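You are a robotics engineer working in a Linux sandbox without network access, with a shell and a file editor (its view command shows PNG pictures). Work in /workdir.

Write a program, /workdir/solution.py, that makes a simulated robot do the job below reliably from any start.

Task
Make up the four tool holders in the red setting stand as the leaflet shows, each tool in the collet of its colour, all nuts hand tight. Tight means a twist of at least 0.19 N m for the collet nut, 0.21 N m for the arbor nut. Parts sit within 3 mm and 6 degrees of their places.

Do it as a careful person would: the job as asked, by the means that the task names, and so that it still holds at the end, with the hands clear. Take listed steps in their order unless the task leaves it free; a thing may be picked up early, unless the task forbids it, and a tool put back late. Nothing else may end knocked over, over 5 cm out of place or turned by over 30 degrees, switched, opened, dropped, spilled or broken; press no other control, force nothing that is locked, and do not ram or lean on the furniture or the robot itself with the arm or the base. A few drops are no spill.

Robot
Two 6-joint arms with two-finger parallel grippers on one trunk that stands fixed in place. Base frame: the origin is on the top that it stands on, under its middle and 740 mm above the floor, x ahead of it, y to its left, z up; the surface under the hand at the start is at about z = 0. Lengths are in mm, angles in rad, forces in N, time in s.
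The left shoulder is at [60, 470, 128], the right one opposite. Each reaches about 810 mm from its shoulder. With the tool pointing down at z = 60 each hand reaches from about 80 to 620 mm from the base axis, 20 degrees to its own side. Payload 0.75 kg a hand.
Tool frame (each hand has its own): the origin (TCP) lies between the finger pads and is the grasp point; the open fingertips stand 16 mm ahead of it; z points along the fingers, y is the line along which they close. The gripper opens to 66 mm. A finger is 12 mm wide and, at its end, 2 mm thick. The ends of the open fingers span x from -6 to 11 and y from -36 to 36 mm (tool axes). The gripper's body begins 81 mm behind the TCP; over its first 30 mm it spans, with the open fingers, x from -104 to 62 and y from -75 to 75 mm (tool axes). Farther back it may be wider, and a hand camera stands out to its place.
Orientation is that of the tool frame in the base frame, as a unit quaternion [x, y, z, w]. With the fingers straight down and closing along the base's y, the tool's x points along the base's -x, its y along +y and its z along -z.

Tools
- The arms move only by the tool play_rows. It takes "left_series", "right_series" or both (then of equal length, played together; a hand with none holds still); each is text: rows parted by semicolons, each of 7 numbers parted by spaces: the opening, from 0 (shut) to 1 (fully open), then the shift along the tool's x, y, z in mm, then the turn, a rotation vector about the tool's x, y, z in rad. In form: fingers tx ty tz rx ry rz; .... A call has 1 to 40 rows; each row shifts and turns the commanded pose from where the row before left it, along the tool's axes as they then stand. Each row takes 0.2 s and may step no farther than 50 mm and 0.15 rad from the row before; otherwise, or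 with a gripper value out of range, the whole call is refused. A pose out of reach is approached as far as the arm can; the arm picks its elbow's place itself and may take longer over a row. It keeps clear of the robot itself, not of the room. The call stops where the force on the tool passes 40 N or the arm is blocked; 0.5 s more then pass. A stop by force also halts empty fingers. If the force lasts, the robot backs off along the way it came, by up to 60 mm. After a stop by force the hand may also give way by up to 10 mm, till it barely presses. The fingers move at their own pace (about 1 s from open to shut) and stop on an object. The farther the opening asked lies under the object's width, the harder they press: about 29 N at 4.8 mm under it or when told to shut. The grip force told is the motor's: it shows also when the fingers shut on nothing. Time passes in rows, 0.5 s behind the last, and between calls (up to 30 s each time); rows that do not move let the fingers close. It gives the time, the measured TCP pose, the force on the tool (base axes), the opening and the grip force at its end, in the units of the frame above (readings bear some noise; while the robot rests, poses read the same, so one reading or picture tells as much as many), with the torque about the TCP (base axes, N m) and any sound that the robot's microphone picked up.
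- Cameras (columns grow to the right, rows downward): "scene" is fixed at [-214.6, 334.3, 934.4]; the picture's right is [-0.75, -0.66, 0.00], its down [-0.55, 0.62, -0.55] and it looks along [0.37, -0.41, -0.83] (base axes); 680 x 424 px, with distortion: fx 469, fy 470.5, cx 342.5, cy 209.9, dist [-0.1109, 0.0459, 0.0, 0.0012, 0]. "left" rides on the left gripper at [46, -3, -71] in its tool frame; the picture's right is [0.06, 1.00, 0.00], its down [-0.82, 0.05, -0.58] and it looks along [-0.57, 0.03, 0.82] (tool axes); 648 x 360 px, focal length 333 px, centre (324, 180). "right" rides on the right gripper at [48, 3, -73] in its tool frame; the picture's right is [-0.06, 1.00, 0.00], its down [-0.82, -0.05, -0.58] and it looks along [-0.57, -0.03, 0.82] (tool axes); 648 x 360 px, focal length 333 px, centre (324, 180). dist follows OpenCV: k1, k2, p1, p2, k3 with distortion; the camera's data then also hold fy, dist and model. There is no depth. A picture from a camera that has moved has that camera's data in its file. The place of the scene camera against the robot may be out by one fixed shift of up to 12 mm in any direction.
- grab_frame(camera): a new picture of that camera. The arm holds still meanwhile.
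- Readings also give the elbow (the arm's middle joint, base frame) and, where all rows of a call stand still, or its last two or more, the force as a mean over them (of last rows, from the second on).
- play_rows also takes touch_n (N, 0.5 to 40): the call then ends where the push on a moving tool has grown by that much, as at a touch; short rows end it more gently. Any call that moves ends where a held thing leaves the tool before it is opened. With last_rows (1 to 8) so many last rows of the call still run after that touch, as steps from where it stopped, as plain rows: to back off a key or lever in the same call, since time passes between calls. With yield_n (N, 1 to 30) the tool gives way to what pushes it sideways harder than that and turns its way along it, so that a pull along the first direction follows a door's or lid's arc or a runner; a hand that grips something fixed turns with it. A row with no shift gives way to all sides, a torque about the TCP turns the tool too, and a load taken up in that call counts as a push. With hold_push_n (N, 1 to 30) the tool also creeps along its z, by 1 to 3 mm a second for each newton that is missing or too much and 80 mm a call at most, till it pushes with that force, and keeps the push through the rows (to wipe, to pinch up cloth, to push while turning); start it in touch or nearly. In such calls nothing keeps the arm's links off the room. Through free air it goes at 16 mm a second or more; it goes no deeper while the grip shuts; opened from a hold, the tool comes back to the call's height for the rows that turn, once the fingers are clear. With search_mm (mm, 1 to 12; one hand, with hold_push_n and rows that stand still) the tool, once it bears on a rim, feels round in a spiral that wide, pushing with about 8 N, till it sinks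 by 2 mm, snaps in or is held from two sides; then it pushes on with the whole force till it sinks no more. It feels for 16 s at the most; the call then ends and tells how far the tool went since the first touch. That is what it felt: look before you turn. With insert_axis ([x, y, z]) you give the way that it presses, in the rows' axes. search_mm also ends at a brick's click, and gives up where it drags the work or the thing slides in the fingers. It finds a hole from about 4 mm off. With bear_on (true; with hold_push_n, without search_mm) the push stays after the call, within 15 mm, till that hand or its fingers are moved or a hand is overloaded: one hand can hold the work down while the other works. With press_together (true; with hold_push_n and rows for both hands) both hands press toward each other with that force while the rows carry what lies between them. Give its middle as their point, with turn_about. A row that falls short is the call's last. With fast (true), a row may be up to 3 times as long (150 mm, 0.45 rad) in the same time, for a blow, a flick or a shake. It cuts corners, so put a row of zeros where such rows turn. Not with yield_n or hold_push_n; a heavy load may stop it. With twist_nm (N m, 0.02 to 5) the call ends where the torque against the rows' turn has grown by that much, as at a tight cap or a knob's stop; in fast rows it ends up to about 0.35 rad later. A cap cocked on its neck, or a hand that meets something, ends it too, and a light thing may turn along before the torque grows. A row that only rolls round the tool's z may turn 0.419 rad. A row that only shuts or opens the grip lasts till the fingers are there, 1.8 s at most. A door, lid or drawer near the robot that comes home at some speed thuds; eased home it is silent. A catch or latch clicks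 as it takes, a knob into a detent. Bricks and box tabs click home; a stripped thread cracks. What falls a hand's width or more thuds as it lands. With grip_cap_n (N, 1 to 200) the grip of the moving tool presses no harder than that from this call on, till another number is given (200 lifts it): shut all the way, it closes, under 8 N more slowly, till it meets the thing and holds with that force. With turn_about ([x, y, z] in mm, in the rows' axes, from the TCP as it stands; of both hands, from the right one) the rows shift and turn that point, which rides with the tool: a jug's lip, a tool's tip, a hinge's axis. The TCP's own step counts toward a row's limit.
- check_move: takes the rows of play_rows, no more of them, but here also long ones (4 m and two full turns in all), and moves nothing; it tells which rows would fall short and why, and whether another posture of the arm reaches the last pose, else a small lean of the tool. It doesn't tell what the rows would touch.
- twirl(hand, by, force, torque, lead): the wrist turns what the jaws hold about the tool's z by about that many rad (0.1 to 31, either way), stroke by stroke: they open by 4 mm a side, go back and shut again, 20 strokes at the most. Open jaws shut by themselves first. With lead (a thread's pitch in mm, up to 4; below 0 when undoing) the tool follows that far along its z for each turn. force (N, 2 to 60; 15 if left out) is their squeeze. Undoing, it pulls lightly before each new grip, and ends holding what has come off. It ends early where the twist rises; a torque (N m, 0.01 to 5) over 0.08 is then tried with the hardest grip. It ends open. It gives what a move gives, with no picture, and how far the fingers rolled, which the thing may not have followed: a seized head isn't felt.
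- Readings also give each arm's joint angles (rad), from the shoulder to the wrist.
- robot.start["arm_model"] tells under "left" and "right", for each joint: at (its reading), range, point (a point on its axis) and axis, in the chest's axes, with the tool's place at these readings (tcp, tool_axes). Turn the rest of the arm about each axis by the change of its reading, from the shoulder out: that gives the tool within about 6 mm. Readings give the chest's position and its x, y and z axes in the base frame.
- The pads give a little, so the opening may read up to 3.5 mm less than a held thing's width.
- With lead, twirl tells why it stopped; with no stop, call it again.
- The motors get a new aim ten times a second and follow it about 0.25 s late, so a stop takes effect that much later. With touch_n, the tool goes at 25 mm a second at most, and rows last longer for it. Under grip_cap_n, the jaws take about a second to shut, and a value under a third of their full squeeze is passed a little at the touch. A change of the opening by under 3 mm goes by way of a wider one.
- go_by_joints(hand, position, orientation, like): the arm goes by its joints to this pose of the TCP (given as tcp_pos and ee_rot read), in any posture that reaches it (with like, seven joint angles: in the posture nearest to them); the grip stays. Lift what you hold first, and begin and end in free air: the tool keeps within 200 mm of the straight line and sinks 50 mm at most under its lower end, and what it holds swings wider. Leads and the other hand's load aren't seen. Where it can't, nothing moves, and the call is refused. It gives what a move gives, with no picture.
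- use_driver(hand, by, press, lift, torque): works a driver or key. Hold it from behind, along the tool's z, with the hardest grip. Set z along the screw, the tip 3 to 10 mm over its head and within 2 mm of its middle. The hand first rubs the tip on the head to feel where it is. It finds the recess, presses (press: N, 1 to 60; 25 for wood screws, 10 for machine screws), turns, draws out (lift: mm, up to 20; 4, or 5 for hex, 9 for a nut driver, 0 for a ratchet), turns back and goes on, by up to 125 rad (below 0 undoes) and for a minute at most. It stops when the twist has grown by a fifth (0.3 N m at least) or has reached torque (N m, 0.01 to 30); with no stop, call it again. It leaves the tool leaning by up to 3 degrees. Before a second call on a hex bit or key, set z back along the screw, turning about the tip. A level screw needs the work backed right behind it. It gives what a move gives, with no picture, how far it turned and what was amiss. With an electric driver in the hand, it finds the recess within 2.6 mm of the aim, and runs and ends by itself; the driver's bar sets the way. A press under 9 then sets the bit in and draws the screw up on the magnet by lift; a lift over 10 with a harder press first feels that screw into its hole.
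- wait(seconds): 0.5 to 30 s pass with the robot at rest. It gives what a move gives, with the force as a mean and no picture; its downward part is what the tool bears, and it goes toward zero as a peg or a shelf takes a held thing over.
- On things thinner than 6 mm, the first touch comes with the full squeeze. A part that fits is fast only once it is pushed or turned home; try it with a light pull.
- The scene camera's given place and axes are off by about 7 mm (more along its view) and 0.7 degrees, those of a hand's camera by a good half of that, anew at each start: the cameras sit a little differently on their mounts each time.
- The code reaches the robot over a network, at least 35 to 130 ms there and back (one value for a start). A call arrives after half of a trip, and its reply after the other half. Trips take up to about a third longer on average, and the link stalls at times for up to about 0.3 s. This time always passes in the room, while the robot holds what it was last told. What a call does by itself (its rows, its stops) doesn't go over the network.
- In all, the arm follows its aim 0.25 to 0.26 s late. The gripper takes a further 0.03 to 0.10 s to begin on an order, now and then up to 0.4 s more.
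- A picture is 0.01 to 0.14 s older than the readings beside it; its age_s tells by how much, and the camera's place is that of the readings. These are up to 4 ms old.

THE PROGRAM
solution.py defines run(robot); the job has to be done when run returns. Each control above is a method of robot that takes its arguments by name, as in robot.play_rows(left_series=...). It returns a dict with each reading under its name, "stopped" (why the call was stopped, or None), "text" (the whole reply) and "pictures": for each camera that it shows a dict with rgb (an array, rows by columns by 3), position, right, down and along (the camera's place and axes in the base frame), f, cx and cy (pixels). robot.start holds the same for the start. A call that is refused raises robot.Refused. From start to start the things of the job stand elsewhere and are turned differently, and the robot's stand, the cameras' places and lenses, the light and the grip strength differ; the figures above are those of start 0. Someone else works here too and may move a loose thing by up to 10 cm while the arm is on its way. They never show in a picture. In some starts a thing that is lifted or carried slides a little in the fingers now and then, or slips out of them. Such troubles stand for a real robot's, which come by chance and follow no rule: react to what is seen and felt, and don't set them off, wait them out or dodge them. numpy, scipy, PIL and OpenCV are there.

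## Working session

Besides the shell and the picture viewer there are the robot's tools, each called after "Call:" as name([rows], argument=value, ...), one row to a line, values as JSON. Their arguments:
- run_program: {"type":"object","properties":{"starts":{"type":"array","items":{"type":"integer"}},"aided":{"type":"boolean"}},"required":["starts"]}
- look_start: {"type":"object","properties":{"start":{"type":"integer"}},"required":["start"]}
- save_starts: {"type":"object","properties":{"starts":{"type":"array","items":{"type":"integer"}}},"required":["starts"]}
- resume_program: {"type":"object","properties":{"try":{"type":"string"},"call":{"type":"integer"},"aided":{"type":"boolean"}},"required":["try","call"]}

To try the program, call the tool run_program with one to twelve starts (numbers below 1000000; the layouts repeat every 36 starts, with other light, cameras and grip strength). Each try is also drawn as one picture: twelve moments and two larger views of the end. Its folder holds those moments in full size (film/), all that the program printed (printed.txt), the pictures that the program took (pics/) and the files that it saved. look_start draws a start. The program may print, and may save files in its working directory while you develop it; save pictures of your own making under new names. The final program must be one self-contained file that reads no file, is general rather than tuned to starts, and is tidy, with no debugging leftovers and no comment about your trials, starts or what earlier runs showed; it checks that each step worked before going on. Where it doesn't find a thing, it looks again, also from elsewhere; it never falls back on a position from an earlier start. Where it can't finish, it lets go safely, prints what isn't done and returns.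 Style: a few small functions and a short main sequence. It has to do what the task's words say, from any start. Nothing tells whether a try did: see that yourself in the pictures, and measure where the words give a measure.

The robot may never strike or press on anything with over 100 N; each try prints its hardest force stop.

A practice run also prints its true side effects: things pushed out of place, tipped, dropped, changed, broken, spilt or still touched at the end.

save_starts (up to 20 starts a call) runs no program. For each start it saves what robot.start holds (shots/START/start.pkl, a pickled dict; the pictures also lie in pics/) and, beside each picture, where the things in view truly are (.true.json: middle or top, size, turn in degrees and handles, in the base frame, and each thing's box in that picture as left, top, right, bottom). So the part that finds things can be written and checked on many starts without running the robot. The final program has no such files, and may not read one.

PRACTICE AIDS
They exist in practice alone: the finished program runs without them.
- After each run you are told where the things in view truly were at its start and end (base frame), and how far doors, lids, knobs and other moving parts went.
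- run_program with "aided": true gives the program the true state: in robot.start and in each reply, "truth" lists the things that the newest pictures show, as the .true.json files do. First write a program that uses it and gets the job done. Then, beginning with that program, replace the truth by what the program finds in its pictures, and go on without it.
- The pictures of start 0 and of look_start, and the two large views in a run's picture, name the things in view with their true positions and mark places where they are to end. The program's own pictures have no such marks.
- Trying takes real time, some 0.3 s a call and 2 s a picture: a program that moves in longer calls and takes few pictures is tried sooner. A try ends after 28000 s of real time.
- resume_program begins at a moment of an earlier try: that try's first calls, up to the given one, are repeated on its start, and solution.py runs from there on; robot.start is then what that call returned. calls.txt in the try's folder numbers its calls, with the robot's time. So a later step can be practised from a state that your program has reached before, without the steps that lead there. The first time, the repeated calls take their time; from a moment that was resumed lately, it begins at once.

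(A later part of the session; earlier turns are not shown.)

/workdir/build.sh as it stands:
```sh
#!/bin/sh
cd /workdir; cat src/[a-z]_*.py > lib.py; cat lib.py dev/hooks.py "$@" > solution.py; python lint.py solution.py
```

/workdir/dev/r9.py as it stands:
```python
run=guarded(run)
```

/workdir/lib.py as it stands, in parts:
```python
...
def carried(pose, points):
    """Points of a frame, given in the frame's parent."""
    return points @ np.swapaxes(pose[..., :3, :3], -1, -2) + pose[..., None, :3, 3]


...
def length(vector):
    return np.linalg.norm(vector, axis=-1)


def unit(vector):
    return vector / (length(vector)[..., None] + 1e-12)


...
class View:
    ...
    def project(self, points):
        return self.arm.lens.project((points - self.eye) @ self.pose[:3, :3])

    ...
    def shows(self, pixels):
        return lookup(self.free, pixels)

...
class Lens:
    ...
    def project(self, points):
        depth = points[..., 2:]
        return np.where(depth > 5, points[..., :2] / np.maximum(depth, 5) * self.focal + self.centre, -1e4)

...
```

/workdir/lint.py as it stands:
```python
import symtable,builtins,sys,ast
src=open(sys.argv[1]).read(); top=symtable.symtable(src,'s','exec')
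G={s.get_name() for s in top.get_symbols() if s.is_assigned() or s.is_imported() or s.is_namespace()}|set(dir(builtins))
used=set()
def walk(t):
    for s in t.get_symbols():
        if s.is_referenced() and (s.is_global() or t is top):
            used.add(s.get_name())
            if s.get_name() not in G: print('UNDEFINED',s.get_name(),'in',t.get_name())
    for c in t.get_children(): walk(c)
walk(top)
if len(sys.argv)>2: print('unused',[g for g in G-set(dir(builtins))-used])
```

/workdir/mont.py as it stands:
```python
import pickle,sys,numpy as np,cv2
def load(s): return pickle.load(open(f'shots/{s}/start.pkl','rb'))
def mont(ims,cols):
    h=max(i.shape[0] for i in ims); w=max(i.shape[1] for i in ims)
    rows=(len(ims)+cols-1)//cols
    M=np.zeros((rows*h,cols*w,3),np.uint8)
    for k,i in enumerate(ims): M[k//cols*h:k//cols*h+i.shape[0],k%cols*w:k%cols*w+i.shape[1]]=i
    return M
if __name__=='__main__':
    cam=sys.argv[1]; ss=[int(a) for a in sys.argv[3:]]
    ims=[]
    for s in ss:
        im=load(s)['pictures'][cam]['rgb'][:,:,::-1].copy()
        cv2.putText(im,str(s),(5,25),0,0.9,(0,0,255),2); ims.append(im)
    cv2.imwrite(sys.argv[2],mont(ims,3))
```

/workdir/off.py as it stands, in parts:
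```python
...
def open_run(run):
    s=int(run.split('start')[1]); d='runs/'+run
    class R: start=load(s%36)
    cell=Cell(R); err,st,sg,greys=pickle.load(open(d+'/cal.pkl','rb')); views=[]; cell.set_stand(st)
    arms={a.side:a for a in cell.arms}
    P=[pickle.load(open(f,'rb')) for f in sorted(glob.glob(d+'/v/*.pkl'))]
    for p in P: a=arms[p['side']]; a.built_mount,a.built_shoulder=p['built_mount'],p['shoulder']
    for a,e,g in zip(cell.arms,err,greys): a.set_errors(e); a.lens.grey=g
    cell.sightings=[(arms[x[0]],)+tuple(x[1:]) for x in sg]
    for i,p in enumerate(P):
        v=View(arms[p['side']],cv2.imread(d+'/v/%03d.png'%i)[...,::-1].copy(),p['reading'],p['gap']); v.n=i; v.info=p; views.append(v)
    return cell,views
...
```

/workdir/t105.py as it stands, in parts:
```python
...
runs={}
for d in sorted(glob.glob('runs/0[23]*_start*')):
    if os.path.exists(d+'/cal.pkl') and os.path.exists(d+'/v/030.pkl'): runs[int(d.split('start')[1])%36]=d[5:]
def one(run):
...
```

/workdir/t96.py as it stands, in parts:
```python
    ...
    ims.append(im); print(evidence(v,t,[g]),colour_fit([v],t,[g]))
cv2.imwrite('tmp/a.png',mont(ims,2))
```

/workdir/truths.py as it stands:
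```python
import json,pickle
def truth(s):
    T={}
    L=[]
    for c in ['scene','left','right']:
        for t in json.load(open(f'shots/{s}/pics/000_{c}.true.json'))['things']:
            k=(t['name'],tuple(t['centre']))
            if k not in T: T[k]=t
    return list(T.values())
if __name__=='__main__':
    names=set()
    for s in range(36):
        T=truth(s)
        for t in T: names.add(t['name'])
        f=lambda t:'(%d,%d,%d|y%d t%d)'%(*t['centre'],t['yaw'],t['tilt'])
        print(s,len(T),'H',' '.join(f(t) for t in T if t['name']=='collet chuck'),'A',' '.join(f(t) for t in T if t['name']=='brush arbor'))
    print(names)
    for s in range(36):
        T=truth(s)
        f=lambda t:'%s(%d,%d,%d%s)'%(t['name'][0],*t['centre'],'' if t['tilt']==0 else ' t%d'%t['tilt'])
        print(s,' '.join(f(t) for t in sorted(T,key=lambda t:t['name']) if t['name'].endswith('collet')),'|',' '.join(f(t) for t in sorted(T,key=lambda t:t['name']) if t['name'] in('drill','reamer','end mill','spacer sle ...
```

View /workdir/tmp/leaf_0.png

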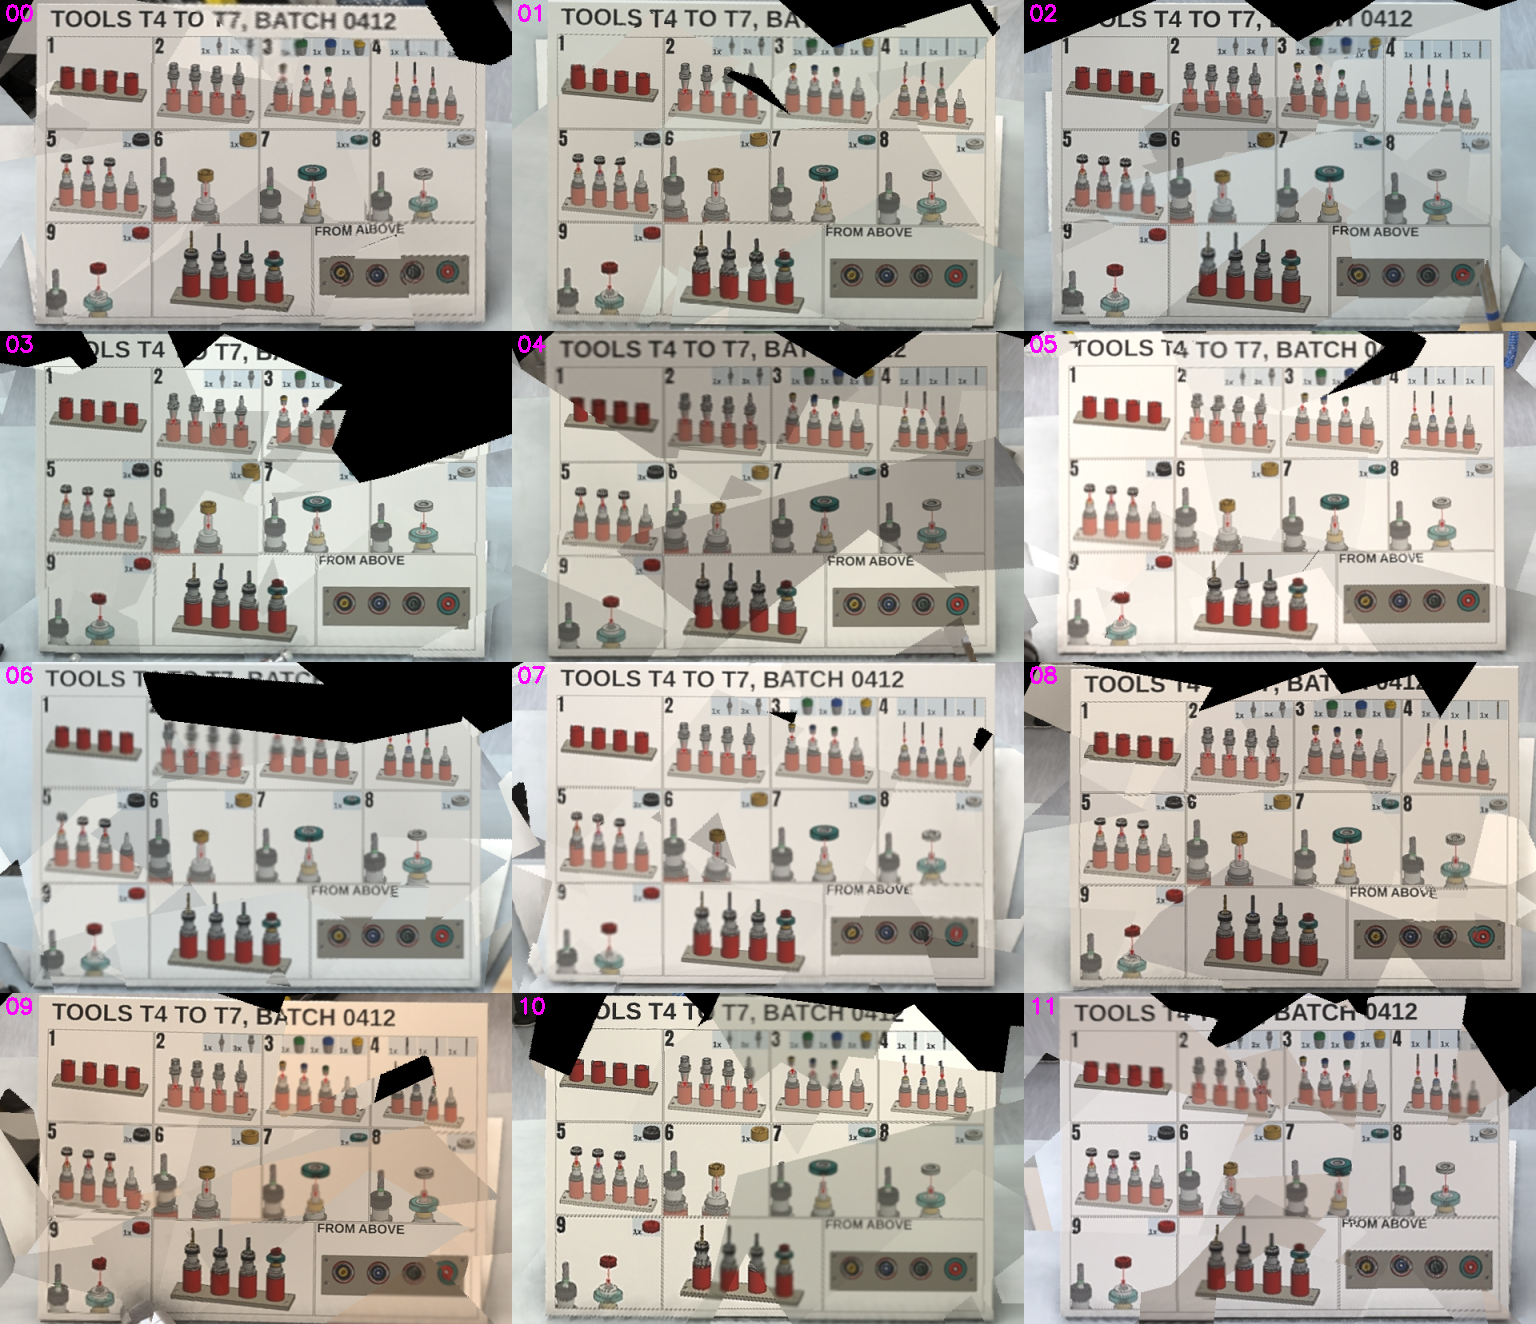

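View /workdir/tmp/leaf_1.png

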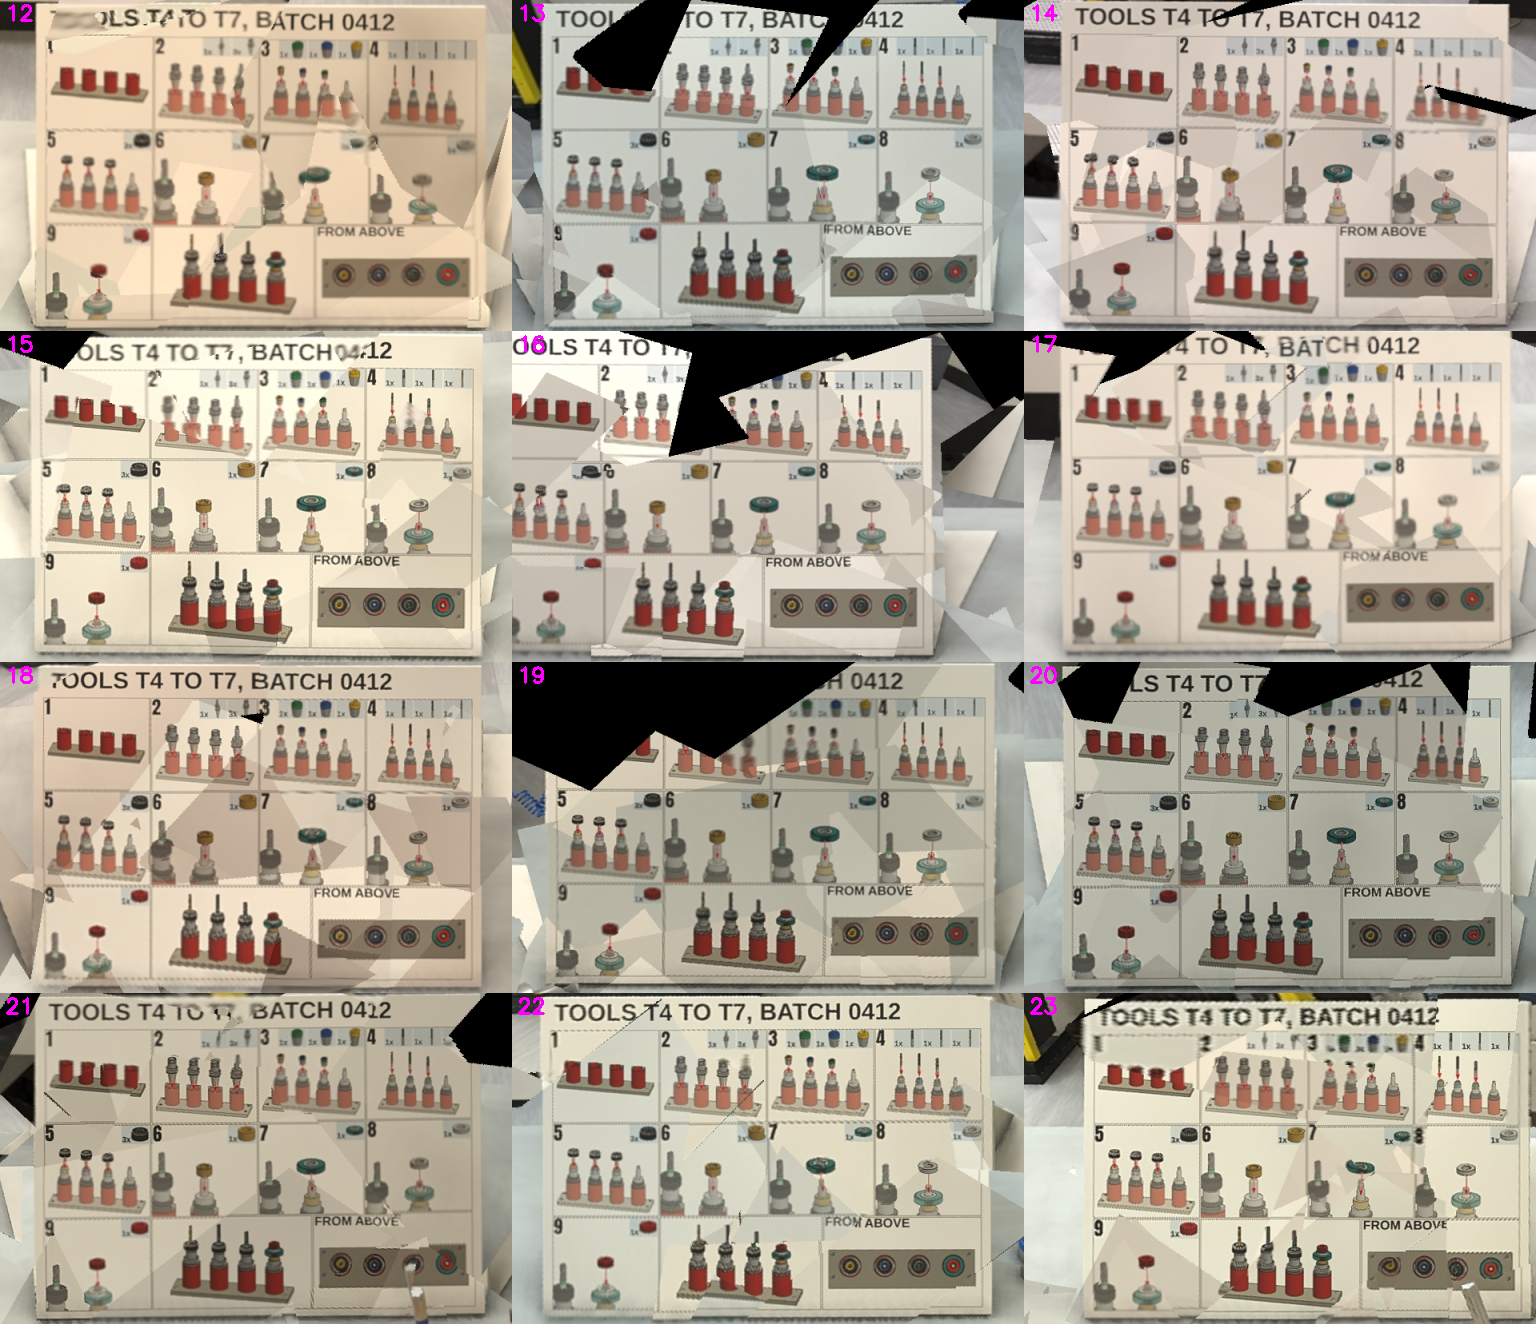

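View /workdir/tmp/leaf_2.png

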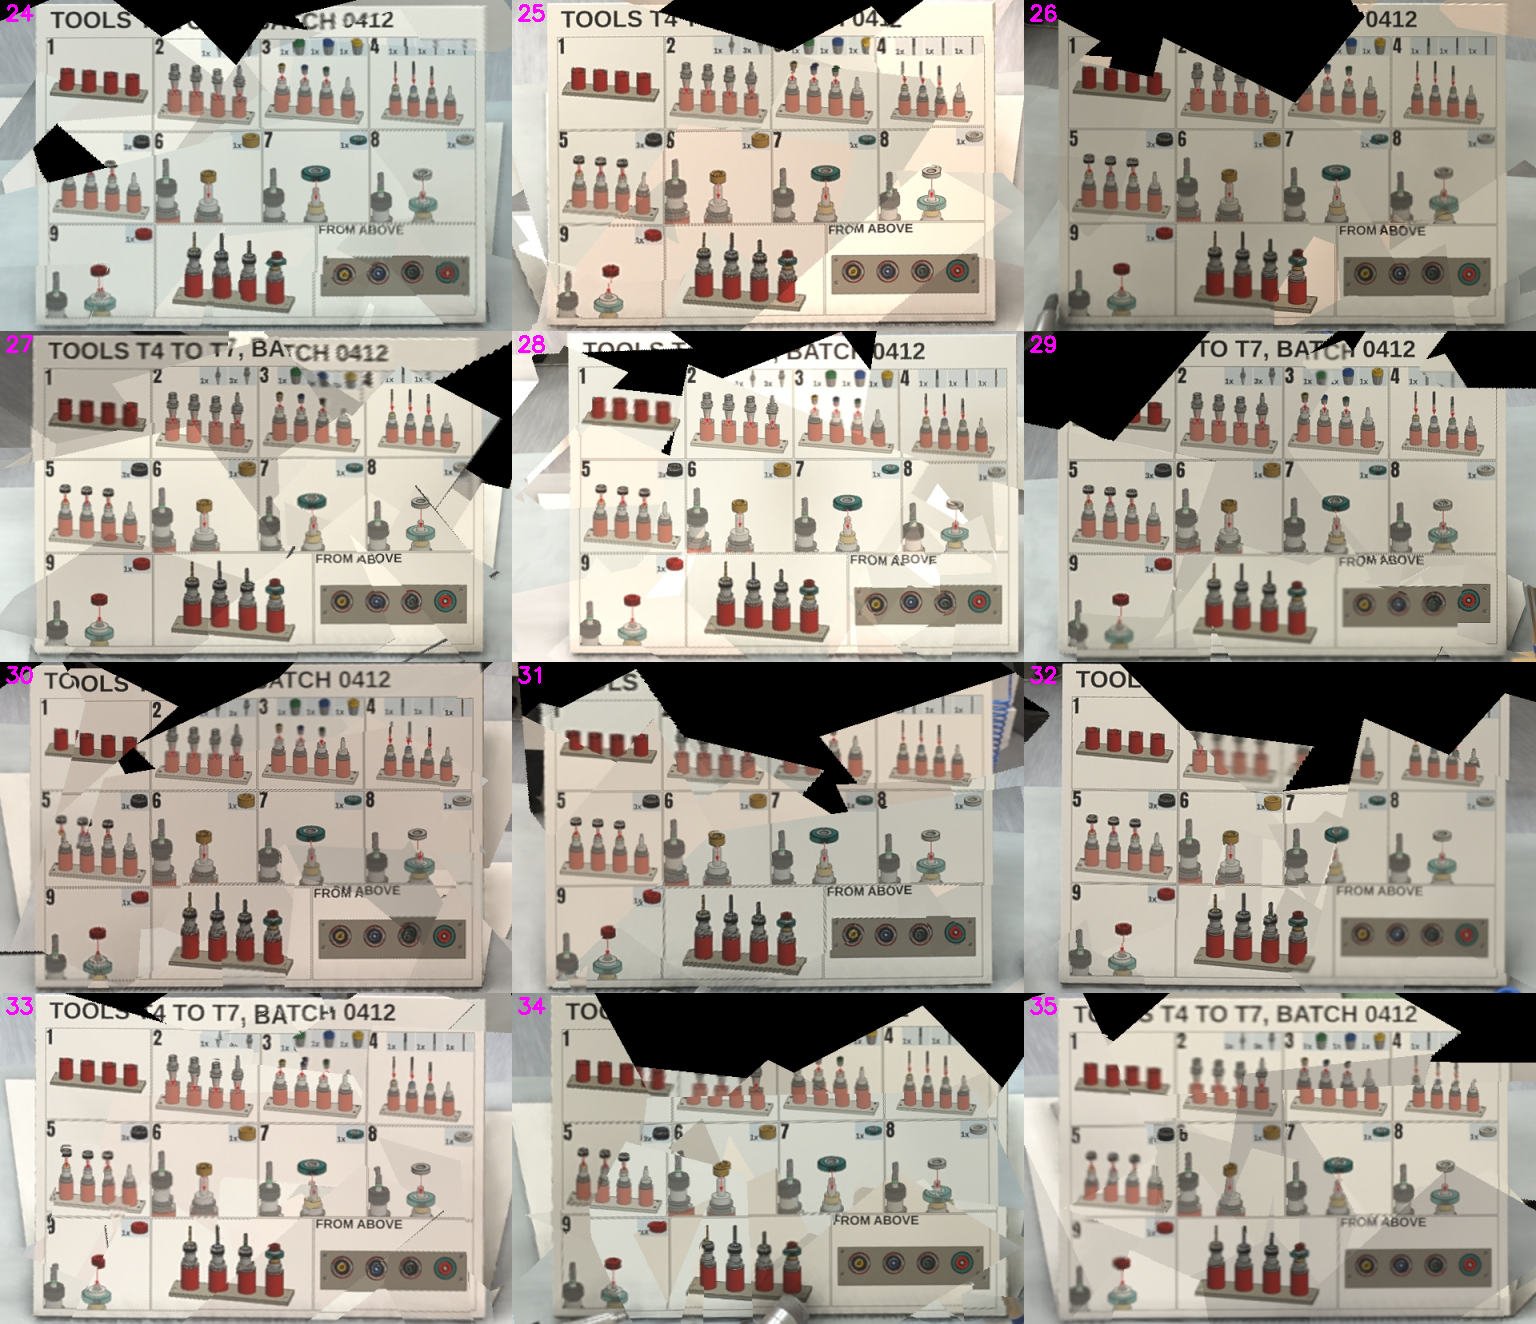

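```bash
cd /workdir && cat > t106.py <<'EOF'
from off import *
import lib,sys
lib.dbg=lambda *a:None
runs={}
for d in sorted(glob.glob('runs/0[23]*_start*')):
    if os.path.exists(d+'/cal.pkl') and os.path.exists(d+'/v/030.pkl'): runs[int(d.split('start')[1])%36]=d[5:]
ims=[]
for s in sorted(runs):
    cell,views=open_run(runs[s]); sv=views[:20]
    y,x=np.meshgrid(np.arange(190,-190,-1.0),np.arange(50,-65,-1.0)); P=carried(cell.stand,np.dstack([x,y,13+0*x]).reshape(-1,3))
    def worth(v):
        d=v.eye-carried(cell.stand,np.array([[-42,0,13.]]))[0]; return v.shows(v.project(P)).mean()*(d[0]<-20)*unit(d)[2]/length(d)
    v=max(sv,key=worth); px=v.project(P).reshape(x.shape+(2,)).astype(np.float32)
    im=cv2.remap(v.rgb,px[...,0],px[...,1],cv2.INTER_LINEAR)[...,::-1].copy(); cv2.putText(im,str(s),(2,16),0,0.6,(255,0,255),2); ims.append(im)
cv2.imwrite('tmp/a.png',mont(ims,4))
EOF
timeout 550 python t106.py
```

```text
(no output)
```

View /workdir/tmp/a.png

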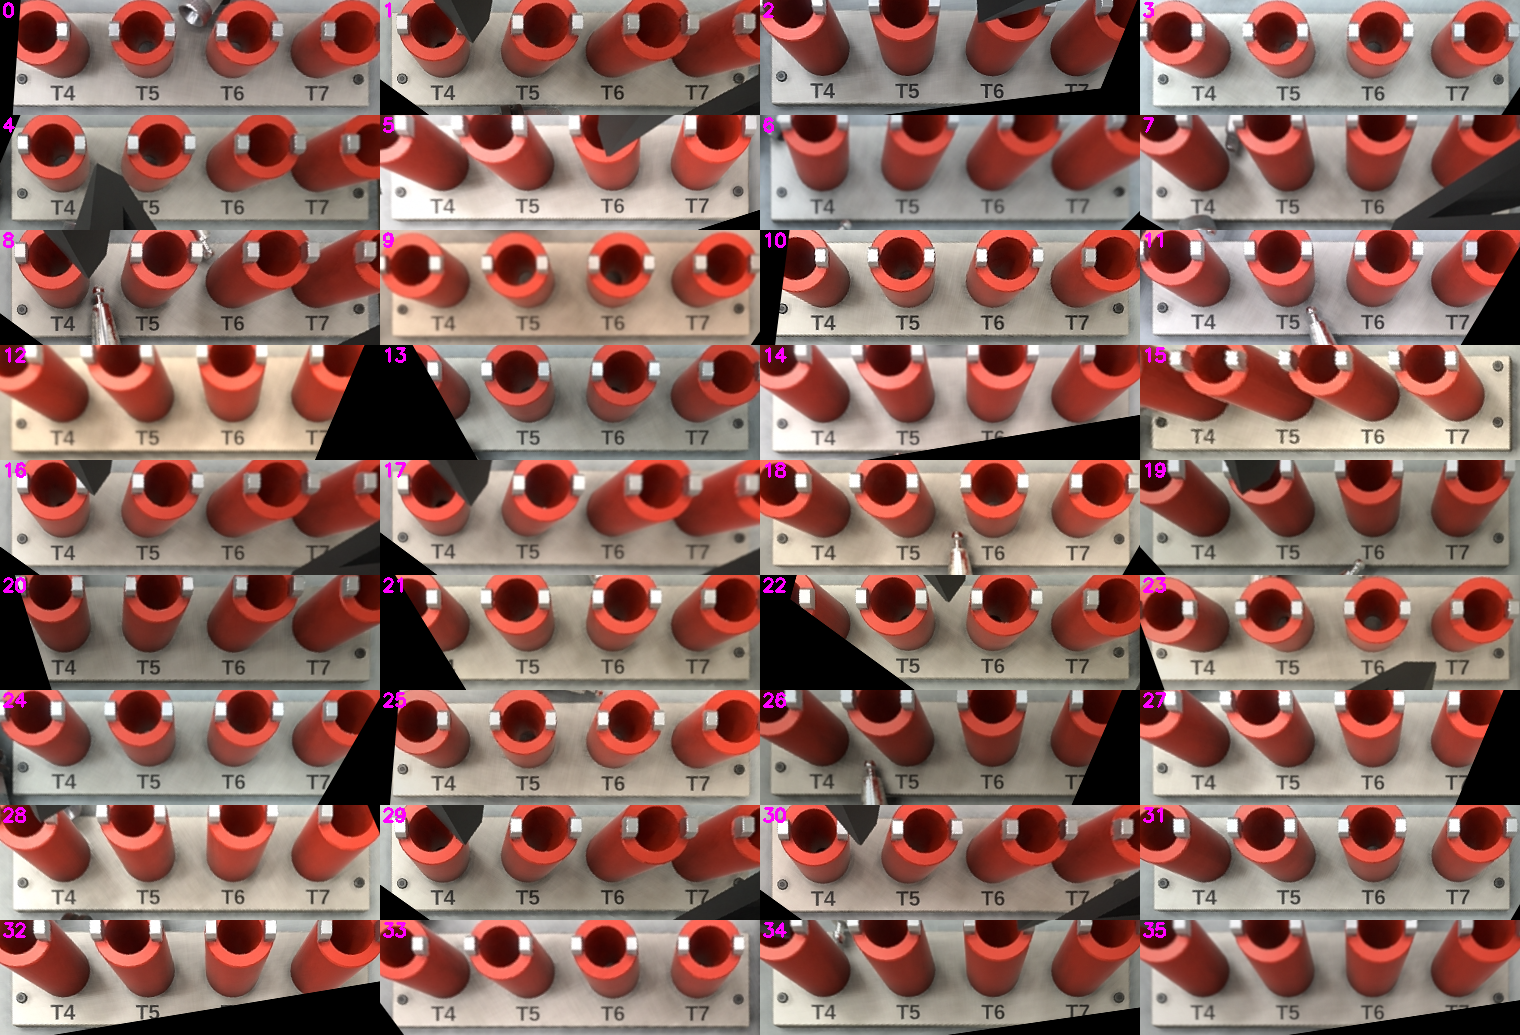

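```bash
cd /workdir && rm -rf tmp/src_033 && cp -r src tmp/src_033 && ./build.sh dev/r9.py; df -h /workdir | tail -1
```

```text
UNDEFINED self in top
UNDEFINED self in top
UNDEFINED points in top
/dev/vda        252G   11G   71G  14% /
```

Call:
run_program(starts=[72,73,74,75,76,77,78,79,80,81], aided=true)

```text
start 72: the program ran to its end; ended at 1457 s after 1507 calls; force stops 0; side effects: none; picture: runs/033_start72/film.png
truly, at the start (base frame, mm): collet chuck middle [167.0, 158.0, 22.0], turned -90.0 degrees; yellow collet middle [491.0, -497.0, 17.0], turned -177.0 degrees; drill middle [415.0, -369.0, 56.0], turned -88.0 degrees; collet chuck middle [185.0, 236.0, 22.0], turned 129.0 degrees; blue collet middle [502.0, -370.0, 17.0], turned 143.0 degrees; reamer middle [410.0, -225.0, 58.0], turned -88.0 degrees; collet chuck middle [376.0, -5.0, 20.0], turned 145.0 degrees; green collet middle [438.0, -116.0, 17.0], turned -142.0 degrees; end mill middle [412.0, -297.0, 50.0], turned -88.0 degrees; brush arbor middle [373.0, 217.0, 23.0], turned -111.0 degrees; spacer sleeve middle [206.0, -205.0, 32.0], turned -88.0 degrees; deburring brush middle [208.0, -275.0, 31.0], turned -88.0 degrees; brush washer middle [211.0, -348.0, 29.0], turned -88.0 degrees; collet nut middle [356.0, -210.0, 35.0], turned 162.0 degrees; collet nut middle [293.0, -302.0, 35.0], turned -88.0 degrees; collet nut middle [307.0, -393.0, 35.0], turned -164.0 degrees
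truly, at the end (base frame, mm): collet chuck middle [295.0, -12.0, 77.0], turned 89.0 degrees; yellow collet middle [296.0, 158.0, 135.0], turned 90.0 degrees; drill middle [296.0, 158.0, 166.0], turned 178.0 degrees; collet chuck middle [295.0, 72.0, 77.0], turned 89.0 degrees; blue collet middle [295.0, 72.0, 135.0], turned 107.0 degrees; reamer middle [295.0, 72.0, 168.0], turned -47.0 degrees; collet chuck middle [295.0, 158.0, 77.0], turned -91.0 degrees; end mill middle [295.0, -12.0, 160.0], turned -58.0 degrees; brush arbor middle [295.0, -97.0, 91.0], turned 89.0 degrees; spacer sleeve middle [295.0, -97.0, 126.0], turned -109.0 degrees; deburring brush middle [295.0, -97.0, 141.0], turned -82.0 degrees; brush washer middle [295.0, -97.0, 152.0], turned -97.0 degrees; collet nut middle [295.0, -12.0, 142.0], turned -13.0 degrees; collet nut middle [295.0, 72.0, 142.0], turned -179.0 degrees; collet nut middle [295.0, 158.0, 142.0], turned 136.0 degrees; arbor nut middle [295.0, -97.0, 164.0], turned 132.0 degrees
All four holders are made up.

start 73: the program ran to its end; ended at 1482 s after 1491 calls; force stops 0; side effects: none; picture: runs/033_start73/film.png
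truly, at the start (base frame, mm): collet chuck middle [354.0, 326.0, 22.0], turned 114.0 degrees; drill middle [435.0, -464.0, 56.0], turned -90.0 degrees; collet chuck middle [216.0, 7.0, 22.0], turned -85.0 degrees; blue collet middle [511.0, -454.0, 17.0], turned 13.0 degrees; reamer middle [435.0, -320.0, 58.0], turned -90.0 degrees; collet chuck middle [403.0, 3.0, 20.0], turned 42.0 degrees; green collet middle [392.0, -564.0, 17.0], turned -131.0 degrees; end mill middle [435.0, -392.0, 50.0], turned -90.0 degrees; brush arbor middle [77.0, 214.0, 22.0], turned 165.0 degrees; spacer sleeve middle [232.0, -292.0, 32.0], turned -90.0 degrees; deburring brush middle [242.0, -355.0, 31.0], turned 163.0 degrees; brush washer middle [232.0, -435.0, 29.0], turned -90.0 degrees; collet nut middle [369.0, -310.0, 35.0], turned 139.0 degrees; collet nut middle [315.0, -392.0, 35.0], turned -90.0 degrees; collet nut middle [294.0, -484.0, 35.0], turned 151.0 degrees; arbor nut middle [232.0, -494.0, 31.0], turned -90.0 degrees
truly, at the end (base frame, mm): collet chuck middle [295.0, -28.0, 77.0], turned 89.0 degrees; yellow collet middle [295.0, 57.0, 135.0], turned -91.0 degrees; drill middle [295.0, 57.0, 166.0], turned -30.0 degrees; collet chuck middle [295.0, 58.0, 77.0], turned -91.0 degrees; blue collet middle [295.0, -28.0, 135.0], turned 103.0 degrees; reamer middle [295.0, -28.0, 168.0], turned -50.0 degrees; collet chuck middle [295.0, -112.0, 77.0], turned 89.0 degrees; green collet middle [295.0, -111.0, 135.0], turned -61.0 degrees; end mill middle [295.0, -111.0, 160.0], turned -53.0 degrees; brush arbor middle [295.0, -197.0, 91.0], turned -91.0 degrees; spacer sleeve middle [295.0, -197.0, 126.0], turned -145.0 degrees; deburring brush middle [295.0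, -197.0, 141.0], turned 176.0 degrees; brush washer middle [295.0, -197.0, 152.0], turned -108.0 degrees; collet nut middle [295.0, -28.0, 142.0], turned -27.0 degrees; collet nut middle [295.0, 58.0, 142.0], turned 96.0 degrees; collet nut middle [295.0, -112.0, 142.0], turned -22.0 degrees
Starting over: the arbor was not where it had been
All four holders are made up.

start 74: the program ran to its end; ended at 1468 s after 1536 calls; force stops 0; side effects: none; picture: runs/033_start74/film.png
truly, at the start (base frame, mm): collet chuck middle [500.0, 308.0, 22.0], turned 32.0 degrees; yellow collet middle [408.0, 54.0, 17.0], turned 147.0 degrees; drill middle [453.0, -317.0, 56.0], turned -90.0 degrees; collet chuck middle [184.0, 298.0, 22.0], turned 112.0 degrees; blue collet middle [156.0, -295.0, 17.0], turned 151.0 degrees; reamer middle [453.0, -173.0, 58.0], turned -90.0 degrees; collet chuck middle [171.0, 90.0, 22.0], turned 73.0 degrees; green collet middle [442.0, -17.0, 17.0], turned -168.0 degrees; end mill middle [453.0, -245.0, 50.0], turned -90.0 degrees; brush arbor middle [375.0, 237.0, 22.0], turned -54.0 degrees; spacer sleeve middle [389.0, -206.0, 32.0], turned 102.0 degrees; deburring brush middle [250.0, -215.0, 31.0], turned -90.0 degrees; brush washer middle [250.0, -288.0, 29.0], turned -90.0 degrees; collet nut middle [333.0, -173.0, 35.0], turned -90.0 degrees; collet nut middle [326.0, -255.0, 35.0], turned -77.0 degrees; collet nut middle [333.0, -317.0, 35.0], turned -90.0 degrees
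truly, at the end (base frame, mm): collet chuck middle [295.0, 122.0, 77.0], turned 89.0 degrees; yellow collet middle [295.0, 207.0, 135.0], turned 149.0 degrees; drill middle [295.0, 207.0, 166.0], turned -164.0 degrees; collet chuck middle [295.0, 207.0, 77.0], turned -91.0 degrees; blue collet middle [296.0, 122.0, 135.0], turned -67.0 degrees; reamer middle [295.0, 122.0, 168.0], turned 63.0 degrees; collet chuck middle [295.0, 38.0, 77.0], turned 89.0 degrees; green collet middle [294.0, 38.0, 135.0], turned -150.0 degrees; end mill middle [294.0, 37.0, 160.0], turned -58.0 degrees; brush arbor middle [295.0, -48.0, 91.0], turned -91.0 degrees; spacer sleeve middle [295.0, -48.0, 126.0], turned 161.0 degrees; deburring brush middle [295.0, -48.0, 141.0], turned -54.0 degrees; brush washer middle [295.0, -48.0, 152.0], turned -48.0 degrees; collet nut middle [295.0, 207.0, 142.0], turned 90.0 degrees; collet nut middle [295.0, 122.0, 142.0], turned 67.0 degrees; collet nut middle [295.0, 38.0, 142.0], turned 137.0 degrees
Starting over: the right hand was stopped
All four holders are made up.

start 75: the program ran to its end; ended at 1488 s after 1558 calls; force stops 0; side effects: none; picture: runs/033_start75/film.png
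truly, at the start (base frame, mm): collet chuck middle [423.0, 271.0, 22.0], turned -147.0 degrees; yellow collet middle [371.0, -28.0, 17.0], turned 0.0 degrees; drill middle [443.0, -275.0, 56.0], turned -91.0 degrees; collet chuck middle [312.0, 593.0, 23.0], turned 34.0 degrees; blue collet middle [598.0, -165.0, 17.0], turned -53.0 degrees; reamer middle [446.0, -131.0, 58.0], turned -91.0 degrees; collet chuck middle [441.0, 147.0, 22.0], turned 132.0 degrees; green collet middle [476.0, -368.0, 17.0], turned -62.0 degrees; end mill middle [444.0, -203.0, 50.0], turned -91.0 degrees; brush arbor middle [194.0, 233.0, 22.0], turned -72.0 degrees; spacer sleeve middle [222.0, -112.0, 32.0], turned -7.0 degrees; deburring brush middle [242.0, -169.0, 31.0], turned -91.0 degrees; brush washer middle [241.0, -242.0, 29.0], turned -91.0 degrees; collet nut middle [326.0, -129.0, 35.0], turned -91.0 degrees; collet nut middle [324.0, -201.0, 35.0], turned -91.0 degrees; collet nut middle [300.0, -280.0, 35.0], turned 28.0 degrees
truly, at the end (base frame, mm): collet chuck middle [295.0, 257.0, 77.0], turned 89.0 degrees; yellow collet middle [295.0, 257.0, 135.0], turned 89.0 degrees; drill middle [295.0, 258.0, 166.0], turned 139.0 degrees; collet chuck middle [295.0, 88.0, 77.0], turned -91.0 degrees; blue collet middle [295.0, 173.0, 135.0], turned -92.0 degrees; reamer middle [295.0, 172.0, 168.0], turned 30.0 degrees; collet chuck middle [295.0, 172.0, 77.0], turned -91.0 degrees; green collet middle [295.0, 89.0, 135.0], turned -30.0 degrees; end mill middle [295.0, 89.0, 160.0], turned -56.0 degrees; brush arbor middle [295.0, 2.0, 91.0], turned 89.0 degrees; spacer sleeve middle [295.0, 2.0, 126.0], turned -39.0 degrees; deburring brush middle [295.0, 3.0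, 141.0], turned -91.0 degrees; brush washer middle [295.0, 2.0, 152.0], turned -87.0 degrees; collet nut middle [295.0, 88.0, 142.0], turned 80.0 degrees; collet nut middle [295.0, 257.0, 142.0], turned 134.0 degrees; collet nut middle [295.0, 172.0, 142.0], turned -147.0 degrees
All four holders are made up.

start 76: the program ran to its end; ended at 1499 s after 1597 calls; force stops 0; side effects: none; picture: runs/033_start76/film.png
truly, at the start (base frame, mm): collet chuck middle [259.0, 296.0, 22.0], turned -13.0 degrees; yellow collet middle [182.0, 103.0, 17.0], turned -64.0 degrees; drill middle [423.0, -308.0, 56.0], turned -89.0 degrees; collet chuck middle [439.0, 484.0, 22.0], turned -177.0 degrees; blue collet middle [462.0, 116.0, 17.0], turned 176.0 degrees; reamer middle [419.0, -164.0, 58.0], turned -89.0 degrees; collet chuck middle [174.0, 207.0, 22.0], turned -16.0 degrees; green collet middle [303.0, -473.0, 17.0], turned -47.0 degrees; end mill middle [421.0, -236.0, 50.0], turned -89.0 degrees; brush arbor middle [240.0, 391.0, 22.0], turned 79.0 degrees; deburring brush middle [217.0, -210.0, 31.0], turned -89.0 degrees; brush washer middle [219.0, -283.0, 29.0], turned -89.0 degrees; collet nut middle [299.0, -166.0, 35.0], turned -89.0 degrees; collet nut middle [301.0, -238.0, 35.0], turned -89.0 degrees; collet nut middle [316.0, -304.0, 35.0], turned -45.0 degrees; arbor nut middle [220.0, -342.0, 31.0], turned -89.0 degrees
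truly, at the end (base frame, mm): collet chuck middle [295.0, 207.0, 77.0], turned 89.0 degrees; yellow collet middle [295.0, 207.0, 135.0], turned 6.0 degrees; drill middle [294.0, 207.0, 166.0], turned -172.0 degrees; collet chuck middle [295.0, 122.0, 77.0], turned -91.0 degrees; blue collet middle [295.0, 122.0, 135.0], turned 170.0 degrees; reamer middle [295.0, 122.0, 168.0], turned 80.0 degrees; collet chuck middle [295.0, 38.0, 77.0], turned -89.0 degrees; green collet middle [295.0, 38.0, 135.0], turned 26.0 degrees; end mill middle [295.0, 38.0, 160.0], turned -59.0 degrees; brush arbor middle [295.0, -48.0, 91.0], turned 89.0 degrees; spacer sleeve middle [295.0, -48.0, 126.0], turned -119.0 degrees; deburring brush middle [295.0, -48.0, 141.0], turned -91.0 degrees; brush washer middle [295.0, -48.0, 152.0], turned -83.0 degrees; collet nut middle [295.0, 207.0, 142.0], turned 89.0 degrees; collet nut middle [295.0, 122.0, 142.0], turned 64.0 degrees; collet nut middle [295.0, 38.0, 142.0], turned 143.0 degrees
Starting over: the right arm cannot reach
Starting over: the left hand was stopped
Starting over: the fingers missed the blue collet
All four holders are made up.

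start 77: the program ran to its end; ended at 1526 s after 1630 calls; force stops 0; side effects: none; picture: runs/033_start77/film.png
truly, at the start (base frame, mm): collet chuck middle [349.0, 171.0, 22.0], turned 24.0 degrees; yellow collet middle [333.0, -395.0, 17.0], turned -1.0 degrees; drill middle [403.0, -317.0, 56.0], turned -90.0 degrees; collet chuck middle [325.0, 308.0, 22.0], turned 170.0 degrees; reamer middle [403.0, -173.0, 58.0], turned -90.0 degrees; collet chuck middle [405.0, 357.0, 23.0], turned -81.0 degrees; green collet middle [366.0, 31.0, 17.0], turned 7.0 degrees; end mill middle [403.0, -245.0, 50.0], turned -90.0 degrees; brush arbor middle [391.0, 437.0, 22.0], turned -90.0 degrees; spacer sleeve middle [200.0, -145.0, 32.0], turned -90.0 degrees; deburring brush middle [200.0, -215.0, 31.0], turned -90.0 degrees; brush washer middle [200.0, -288.0, 29.0], turned -90.0 degrees; collet nut middle [254.0, -149.0, 35.0], turned 86.0 degrees; collet nut middle [283.0, -245.0, 35.0], turned -90.0 degrees; collet nut middle [283.0, -317.0, 35.0], turned -90.0 degrees; arbor nut middle [228.0, -340.0, 31.0], turned -94.0 degrees
truly, at the end (base frame, mm): collet chuck middle [245.0, 37.0, 77.0], turned -91.0 degrees; yellow collet middle [244.0, 207.0, 135.0], turned -31.0 degrees; drill middle [244.0, 207.0, 166.0], turned 179.0 degrees; collet chuck middle [245.0, 207.0, 77.0], turned -91.0 degrees; blue collet middle [245.0, 122.0, 135.0], turned 86.0 degrees; reamer middle [246.0, 122.0, 168.0], turned 177.0 degrees; collet chuck middle [245.0, 122.0, 77.0], turned -91.0 degrees; end mill middle [244.0, 37.0, 160.0], turned -61.0 degrees; brush arbor middle [245.0, -48.0, 91.0], turned -91.0 degrees; spacer sleeve middle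 [245.0, -48.0, 126.0], turned 44.0 degrees; deburring brush middle [245.0, -48.0, 141.0], turned -85.0 degrees; brush washer middle [245.0, -48.0, 152.0], turned -100.0 degrees; collet nut middle [245.0, 37.0, 142.0], turned -85.0 degrees; collet nut middle [245.0, 207.0, 142.0], turned 79.0 degrees; collet nut middle [245.0, 122.0, 142.0], turned 92.0 degrees; arbor nut middle [245.0, -48.0, 164.0], turned 91.0 degrees
All four holders are made up.

start 78: the program ran to its end; ended at 2890 s after 2537 calls; force stops 0; side effects: none; picture: runs/033_start78/film.png
truly, at the start (base frame, mm): collet chuck middle [309.0, 292.0, 23.0], turned -106.0 degrees; yellow collet middle [348.0, -6.0, 17.0], turned 19.0 degrees; drill middle [432.0, -350.0, 56.0], turned -92.0 degrees; collet chuck middle [429.0, 341.0, 22.0], turned -173.0 degrees; blue collet middle [212.0, -454.0, 17.0], turned 126.0 degrees; reamer middle [436.0, -206.0, 58.0], turned -92.0 degrees; collet chuck middle [139.0, 225.0, 22.0], turned 136.0 degrees; green collet middle [526.0, -211.0, 17.0], turned -41.0 degrees; end mill middle [434.0, -278.0, 50.0], turned -92.0 degrees; brush arbor middle [328.0, 208.0, 22.0], turned -39.0 degrees; spacer sleeve middle [234.0, -172.0, 32.0], turned -92.0 degrees; deburring brush middle [232.0, -242.0, 31.0], turned -92.0 degrees; brush washer middle [230.0, -315.0, 29.0], turned -92.0 degrees; collet nut middle [321.0, -186.0, 35.0], turned 92.0 degrees; collet nut middle [314.0, -275.0, 35.0], turned -92.0 degrees; collet nut middle [381.0, -332.0, 35.0], turned 109.0 degrees
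truly, at the end (base frame, mm): collet chuck middle [245.0, 207.0, 77.0], turned 89.0 degrees; yellow collet middle [245.0, 207.0, 135.0], turned -21.0 degrees; drill middle [245.0, 207.0, 166.0], turned -176.0 degrees; collet chuck middle [245.0, 122.0, 77.0], turned 89.0 degrees; blue collet middle [245.0, 122.0, 135.0], turned 23.0 degrees; reamer middle [245.0, 122.0, 168.0], turned -159.0 degrees; collet chuck middle [245.0, 38.0, 77.0], turned 89.0 degrees; end mill middle [246.0, 38.0, 160.0], turned -60.0 degrees; brush arbor middle [245.0, -48.0, 91.0], turned -91.0 degrees; spacer sleeve middle [245.0, -47.0, 126.0], turned -71.0 degrees; deburring brush middle [245.0, -48.0, 141.0], turned -73.0 degrees; brush washer middle [245.0, -48.0, 152.0], turned -118.0 degrees; collet nut middle [245.0, 38.0, 142.0], turned -102.0 degrees; collet nut middle [245.0, 207.0, 142.0], turned -138.0 degrees; collet nut middle [245.0, 122.0, 142.0], turned 48.0 degrees; arbor nut middle [245.0, -48.0, 164.0], turned 90.0 degrees
Starting over: the left arm was stopped on its way
Starting over: the right arm was stopped on its way
All four holders are made up.

start 79: the program ran to its end; ended at 1672 s after 1558 calls; force stops 0; side effects: none; picture: runs/033_start79/film.png
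truly, at the start (base frame, mm): collet chuck middle [308.0, 296.0, 23.0], turned -140.0 degrees; drill middle [403.0, -317.0, 56.0], turned -90.0 degrees; collet chuck middle [126.0, 188.0, 22.0], turned 23.0 degrees; blue collet middle [246.0, -483.0, 17.0], turned 79.0 degrees; reamer middle [403.0, -173.0, 58.0], turned -90.0 degrees; collet chuck middle [295.0, 441.0, 58.0], turned -153.0 degrees; green collet middle [133.0, -176.0, 17.0], turned 73.0 degrees; end mill middle [403.0, -245.0, 50.0], turned -90.0 degrees; brush arbor middle [331.0, 163.0, 22.0], turned -10.0 degrees; spacer sleeve middle [200.0, -145.0, 32.0], turned -90.0 degrees; deburring brush middle [200.0, -215.0, 31.0], turned -90.0 degrees; brush washer middle [200.0, -288.0, 29.0], turned -90.0 degrees; collet nut middle [283.0, -173.0, 35.0], turned -90.0 degrees; collet nut middle [283.0, -245.0, 35.0], turned -90.0 degrees; collet nut middle [254.0, -305.0, 35.0], turned -177.0 degrees; arbor nut middle [200.0, -347.0, 31.0], turned -90.0 degrees
truly, at the end (base frame, mm): collet chuck middle [245.0, 208.0, 77.0], turned 89.0 degrees; yellow collet middle [245.0, 207.0, 135.0], turned -2.0 degrees; drill middle [245.0, 207.0, 166.0], turned 178.0 degrees; collet chuck middle [245.0, 123.0, 77.0], turned -91.0 degrees; blue collet middle [245.0, 123.0, 135.0], turned -26.0 degrees; reamer middle [245.0, 122.0, 168.0], turned -162.0 degrees; collet chuck middle [245.0, 38.0, 77.0], turned -91.0 degrees; end mill middle [245.0, 38.0, 160.0], turned -57.0 degrees; brush arbor middle [245.0, -48.0, 91.0], turned 89.0 degrees; spacer sleeve middle [245.0, -48.0, 126.0], turned -128.0 degrees; deburring brush middle [245.0, -48.0, 141.0], turned -84.0 degrees; brush washer middle [245.0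, -48.0, 152.0], turned -76.0 degrees; collet nut middle [245.0, 123.0, 142.0], turned 72.0 degrees; collet nut middle [245.0, 208.0, 142.0], turned 118.0 degrees; collet nut middle [245.0, 38.0, 142.0], turned 13.0 degrees; arbor nut middle [245.0, -48.0, 164.0], turned 54.0 degrees
Starting over: the arbor was not where it had been
Starting over: the fingers missed the chuck
All four holders are made up.

start 80: the program ran to its end; ended at 1425 s after 1520 calls; force stops 0; side effects: none; picture: runs/033_start80/film.png
truly, at the start (base frame, mm): collet chuck middle [420.0, 26.0, 22.0], turned -172.0 degrees; yellow collet middle [529.0, -499.0, 17.0], turned 9.0 degrees; drill middle [443.0, -453.0, 56.0], turned -86.0 degrees; collet chuck middle [223.0, 13.0, 24.0], turned 8.0 degrees; blue collet middle [455.0, -562.0, 17.0], turned -23.0 degrees; reamer middle [434.0, -309.0, 58.0], turned -86.0 degrees; collet chuck middle [372.0, -58.0, 22.0], turned 28.0 degrees; green collet middle [179.0, -74.0, 17.0], turned -4.0 degrees; end mill middle [439.0, -381.0, 50.0], turned -86.0 degrees; brush arbor middle [233.0, 379.0, 22.0], turned -95.0 degrees; spacer sleeve middle [229.0, -295.0, 32.0], turned -86.0 degrees; deburring brush middle [234.0, -365.0, 31.0], turned -86.0 degrees; brush washer middle [239.0, -438.0, 29.0], turned -86.0 degrees; collet nut middle [314.0, -317.0, 35.0], turned -86.0 degrees; collet nut middle [342.0, -378.0, 35.0], turned 29.0 degrees; collet nut middle [332.0, -485.0, 35.0], turned 10.0 degrees
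truly, at the end (base frame, mm): collet chuck middle [295.0, 58.0, 77.0], turned -91.0 degrees; yellow collet middle [295.0, 57.0, 135.0], turned 58.0 degrees; drill middle [295.0, 57.0, 166.0], turned -18.0 degrees; collet chuck middle [295.0, -112.0, 77.0], turned -91.0 degrees; blue collet middle [295.0, -27.0, 135.0], turned 49.0 degrees; reamer middle [295.0, -27.0, 168.0], turned -50.0 degrees; collet chuck middle [295.0, -27.0, 77.0], turned 89.0 degrees; green collet middle [294.0, -113.0, 135.0], turned -61.0 degrees; end mill middle [294.0, -113.0, 160.0], turned -51.0 degrees; brush arbor middle [295.0, -197.0, 91.0], turned 89.0 degrees; spacer sleeve middle [295.0, -197.0, 126.0], turned -58.0 degrees; deburring brush middle [295.0, -197.0, 141.0], turned -118.0 degrees; brush washer middle [295.0, -197.0, 152.0], turned -95.0 degrees; collet nut middle [295.0, -112.0, 142.0], turned 45.0 degrees; collet nut middle [295.0, -27.0, 142.0], turned -92.0 degrees; collet nut middle [295.0, 58.0, 142.0], turned -149.0 degrees
Starting over: the chuck was not where it had been
Starting over: the right hand was stopped
All four holders are made up.

start 81: the program ran to its end; ended at 1535 s after 1577 calls; force stops 0; side effects: none; picture: runs/033_start81/film.png
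truly, at the start (base frame, mm): collet chuck middle [384.0, 229.0, 22.0], turned -100.0 degrees; yellow collet middle [422.0, 55.0, 17.0], turned 177.0 degrees; drill middle [413.0, -292.0, 56.0], turned -87.0 degrees; collet chuck middle [445.0, 205.0, 23.0], turned -66.0 degrees; blue collet middle [496.0, -177.0, 17.0], turned -154.0 degrees; reamer middle [406.0, -148.0, 58.0], turned -87.0 degrees; collet chuck middle [271.0, 404.0, 22.0], turned -111.0 degrees; green collet middle [379.0, 153.0, 18.0], turned 16.0 degrees; end mill middle [410.0, -220.0, 50.0], turned -87.0 degrees; brush arbor middle [504.0, 511.0, 22.0], turned 76.0 degrees; spacer sleeve middle [202.0, -130.0, 32.0], turned -87.0 degrees; deburring brush middle [206.0, -200.0, 31.0], turned -87.0 degrees; brush washer middle [209.0, -273.0, 29.0], turned -87.0 degrees; collet nut middle [287.0, -154.0, 35.0], turned -87.0 degrees; collet nut middle [290.0, -226.0, 35.0], turned -87.0 degrees; collet nut middle [341.0, -304.0, 35.0], turned -134.0 degrees
truly, at the end (base frame, mm): collet chuck middle [295.0, 173.0, 77.0], turned -91.0 degrees; drill middle [295.0, 258.0, 166.0], turned 158.0 degrees; collet chuck middle [295.0, 257.0, 77.0], turned -91.0 degrees; reamer middle [295.0, 174.0, 168.0], turned 169.0 degrees; collet chuck middle [295.0, 88.0, 77.0], turned 89.0 degrees; green collet middle [295.0, 87.0, 135.0], turned -23.0 degrees; end mill middle [295.0, 88.0, 160.0], turned -51.0 degrees; brush arbor middle [295.0, 2.0, 91.0], turned -91.0 degrees; spacer sleeve middle [295.0, 2.0, 126.0], turned -103.0 degrees; deburring brush middle [295.0, 2.0, 141.0], turned -83.0 degrees; brush washer middle [295.0, 2.0, 152.0], turned -116.0 degrees; collet nut middle [295.0,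 88.0, 142.0], turned 29.0 degrees; collet nut middle [295.0, 173.0, 142.0], turned 74.0 degrees; collet nut middle [295.0, 257.0, 142.0], turned 98.0 degrees; arbor nut middle [295.0, 2.0, 164.0], turned 11.0 degrees; holder carrier middle [380.0, 459.0, 40.0], turned -77.0 degrees
Starting over: the collet nut was not where it had been
Starting over: the right arm was stopped on its way
Starting over: the right arm was stopped on its way
All four holders are made up.
```

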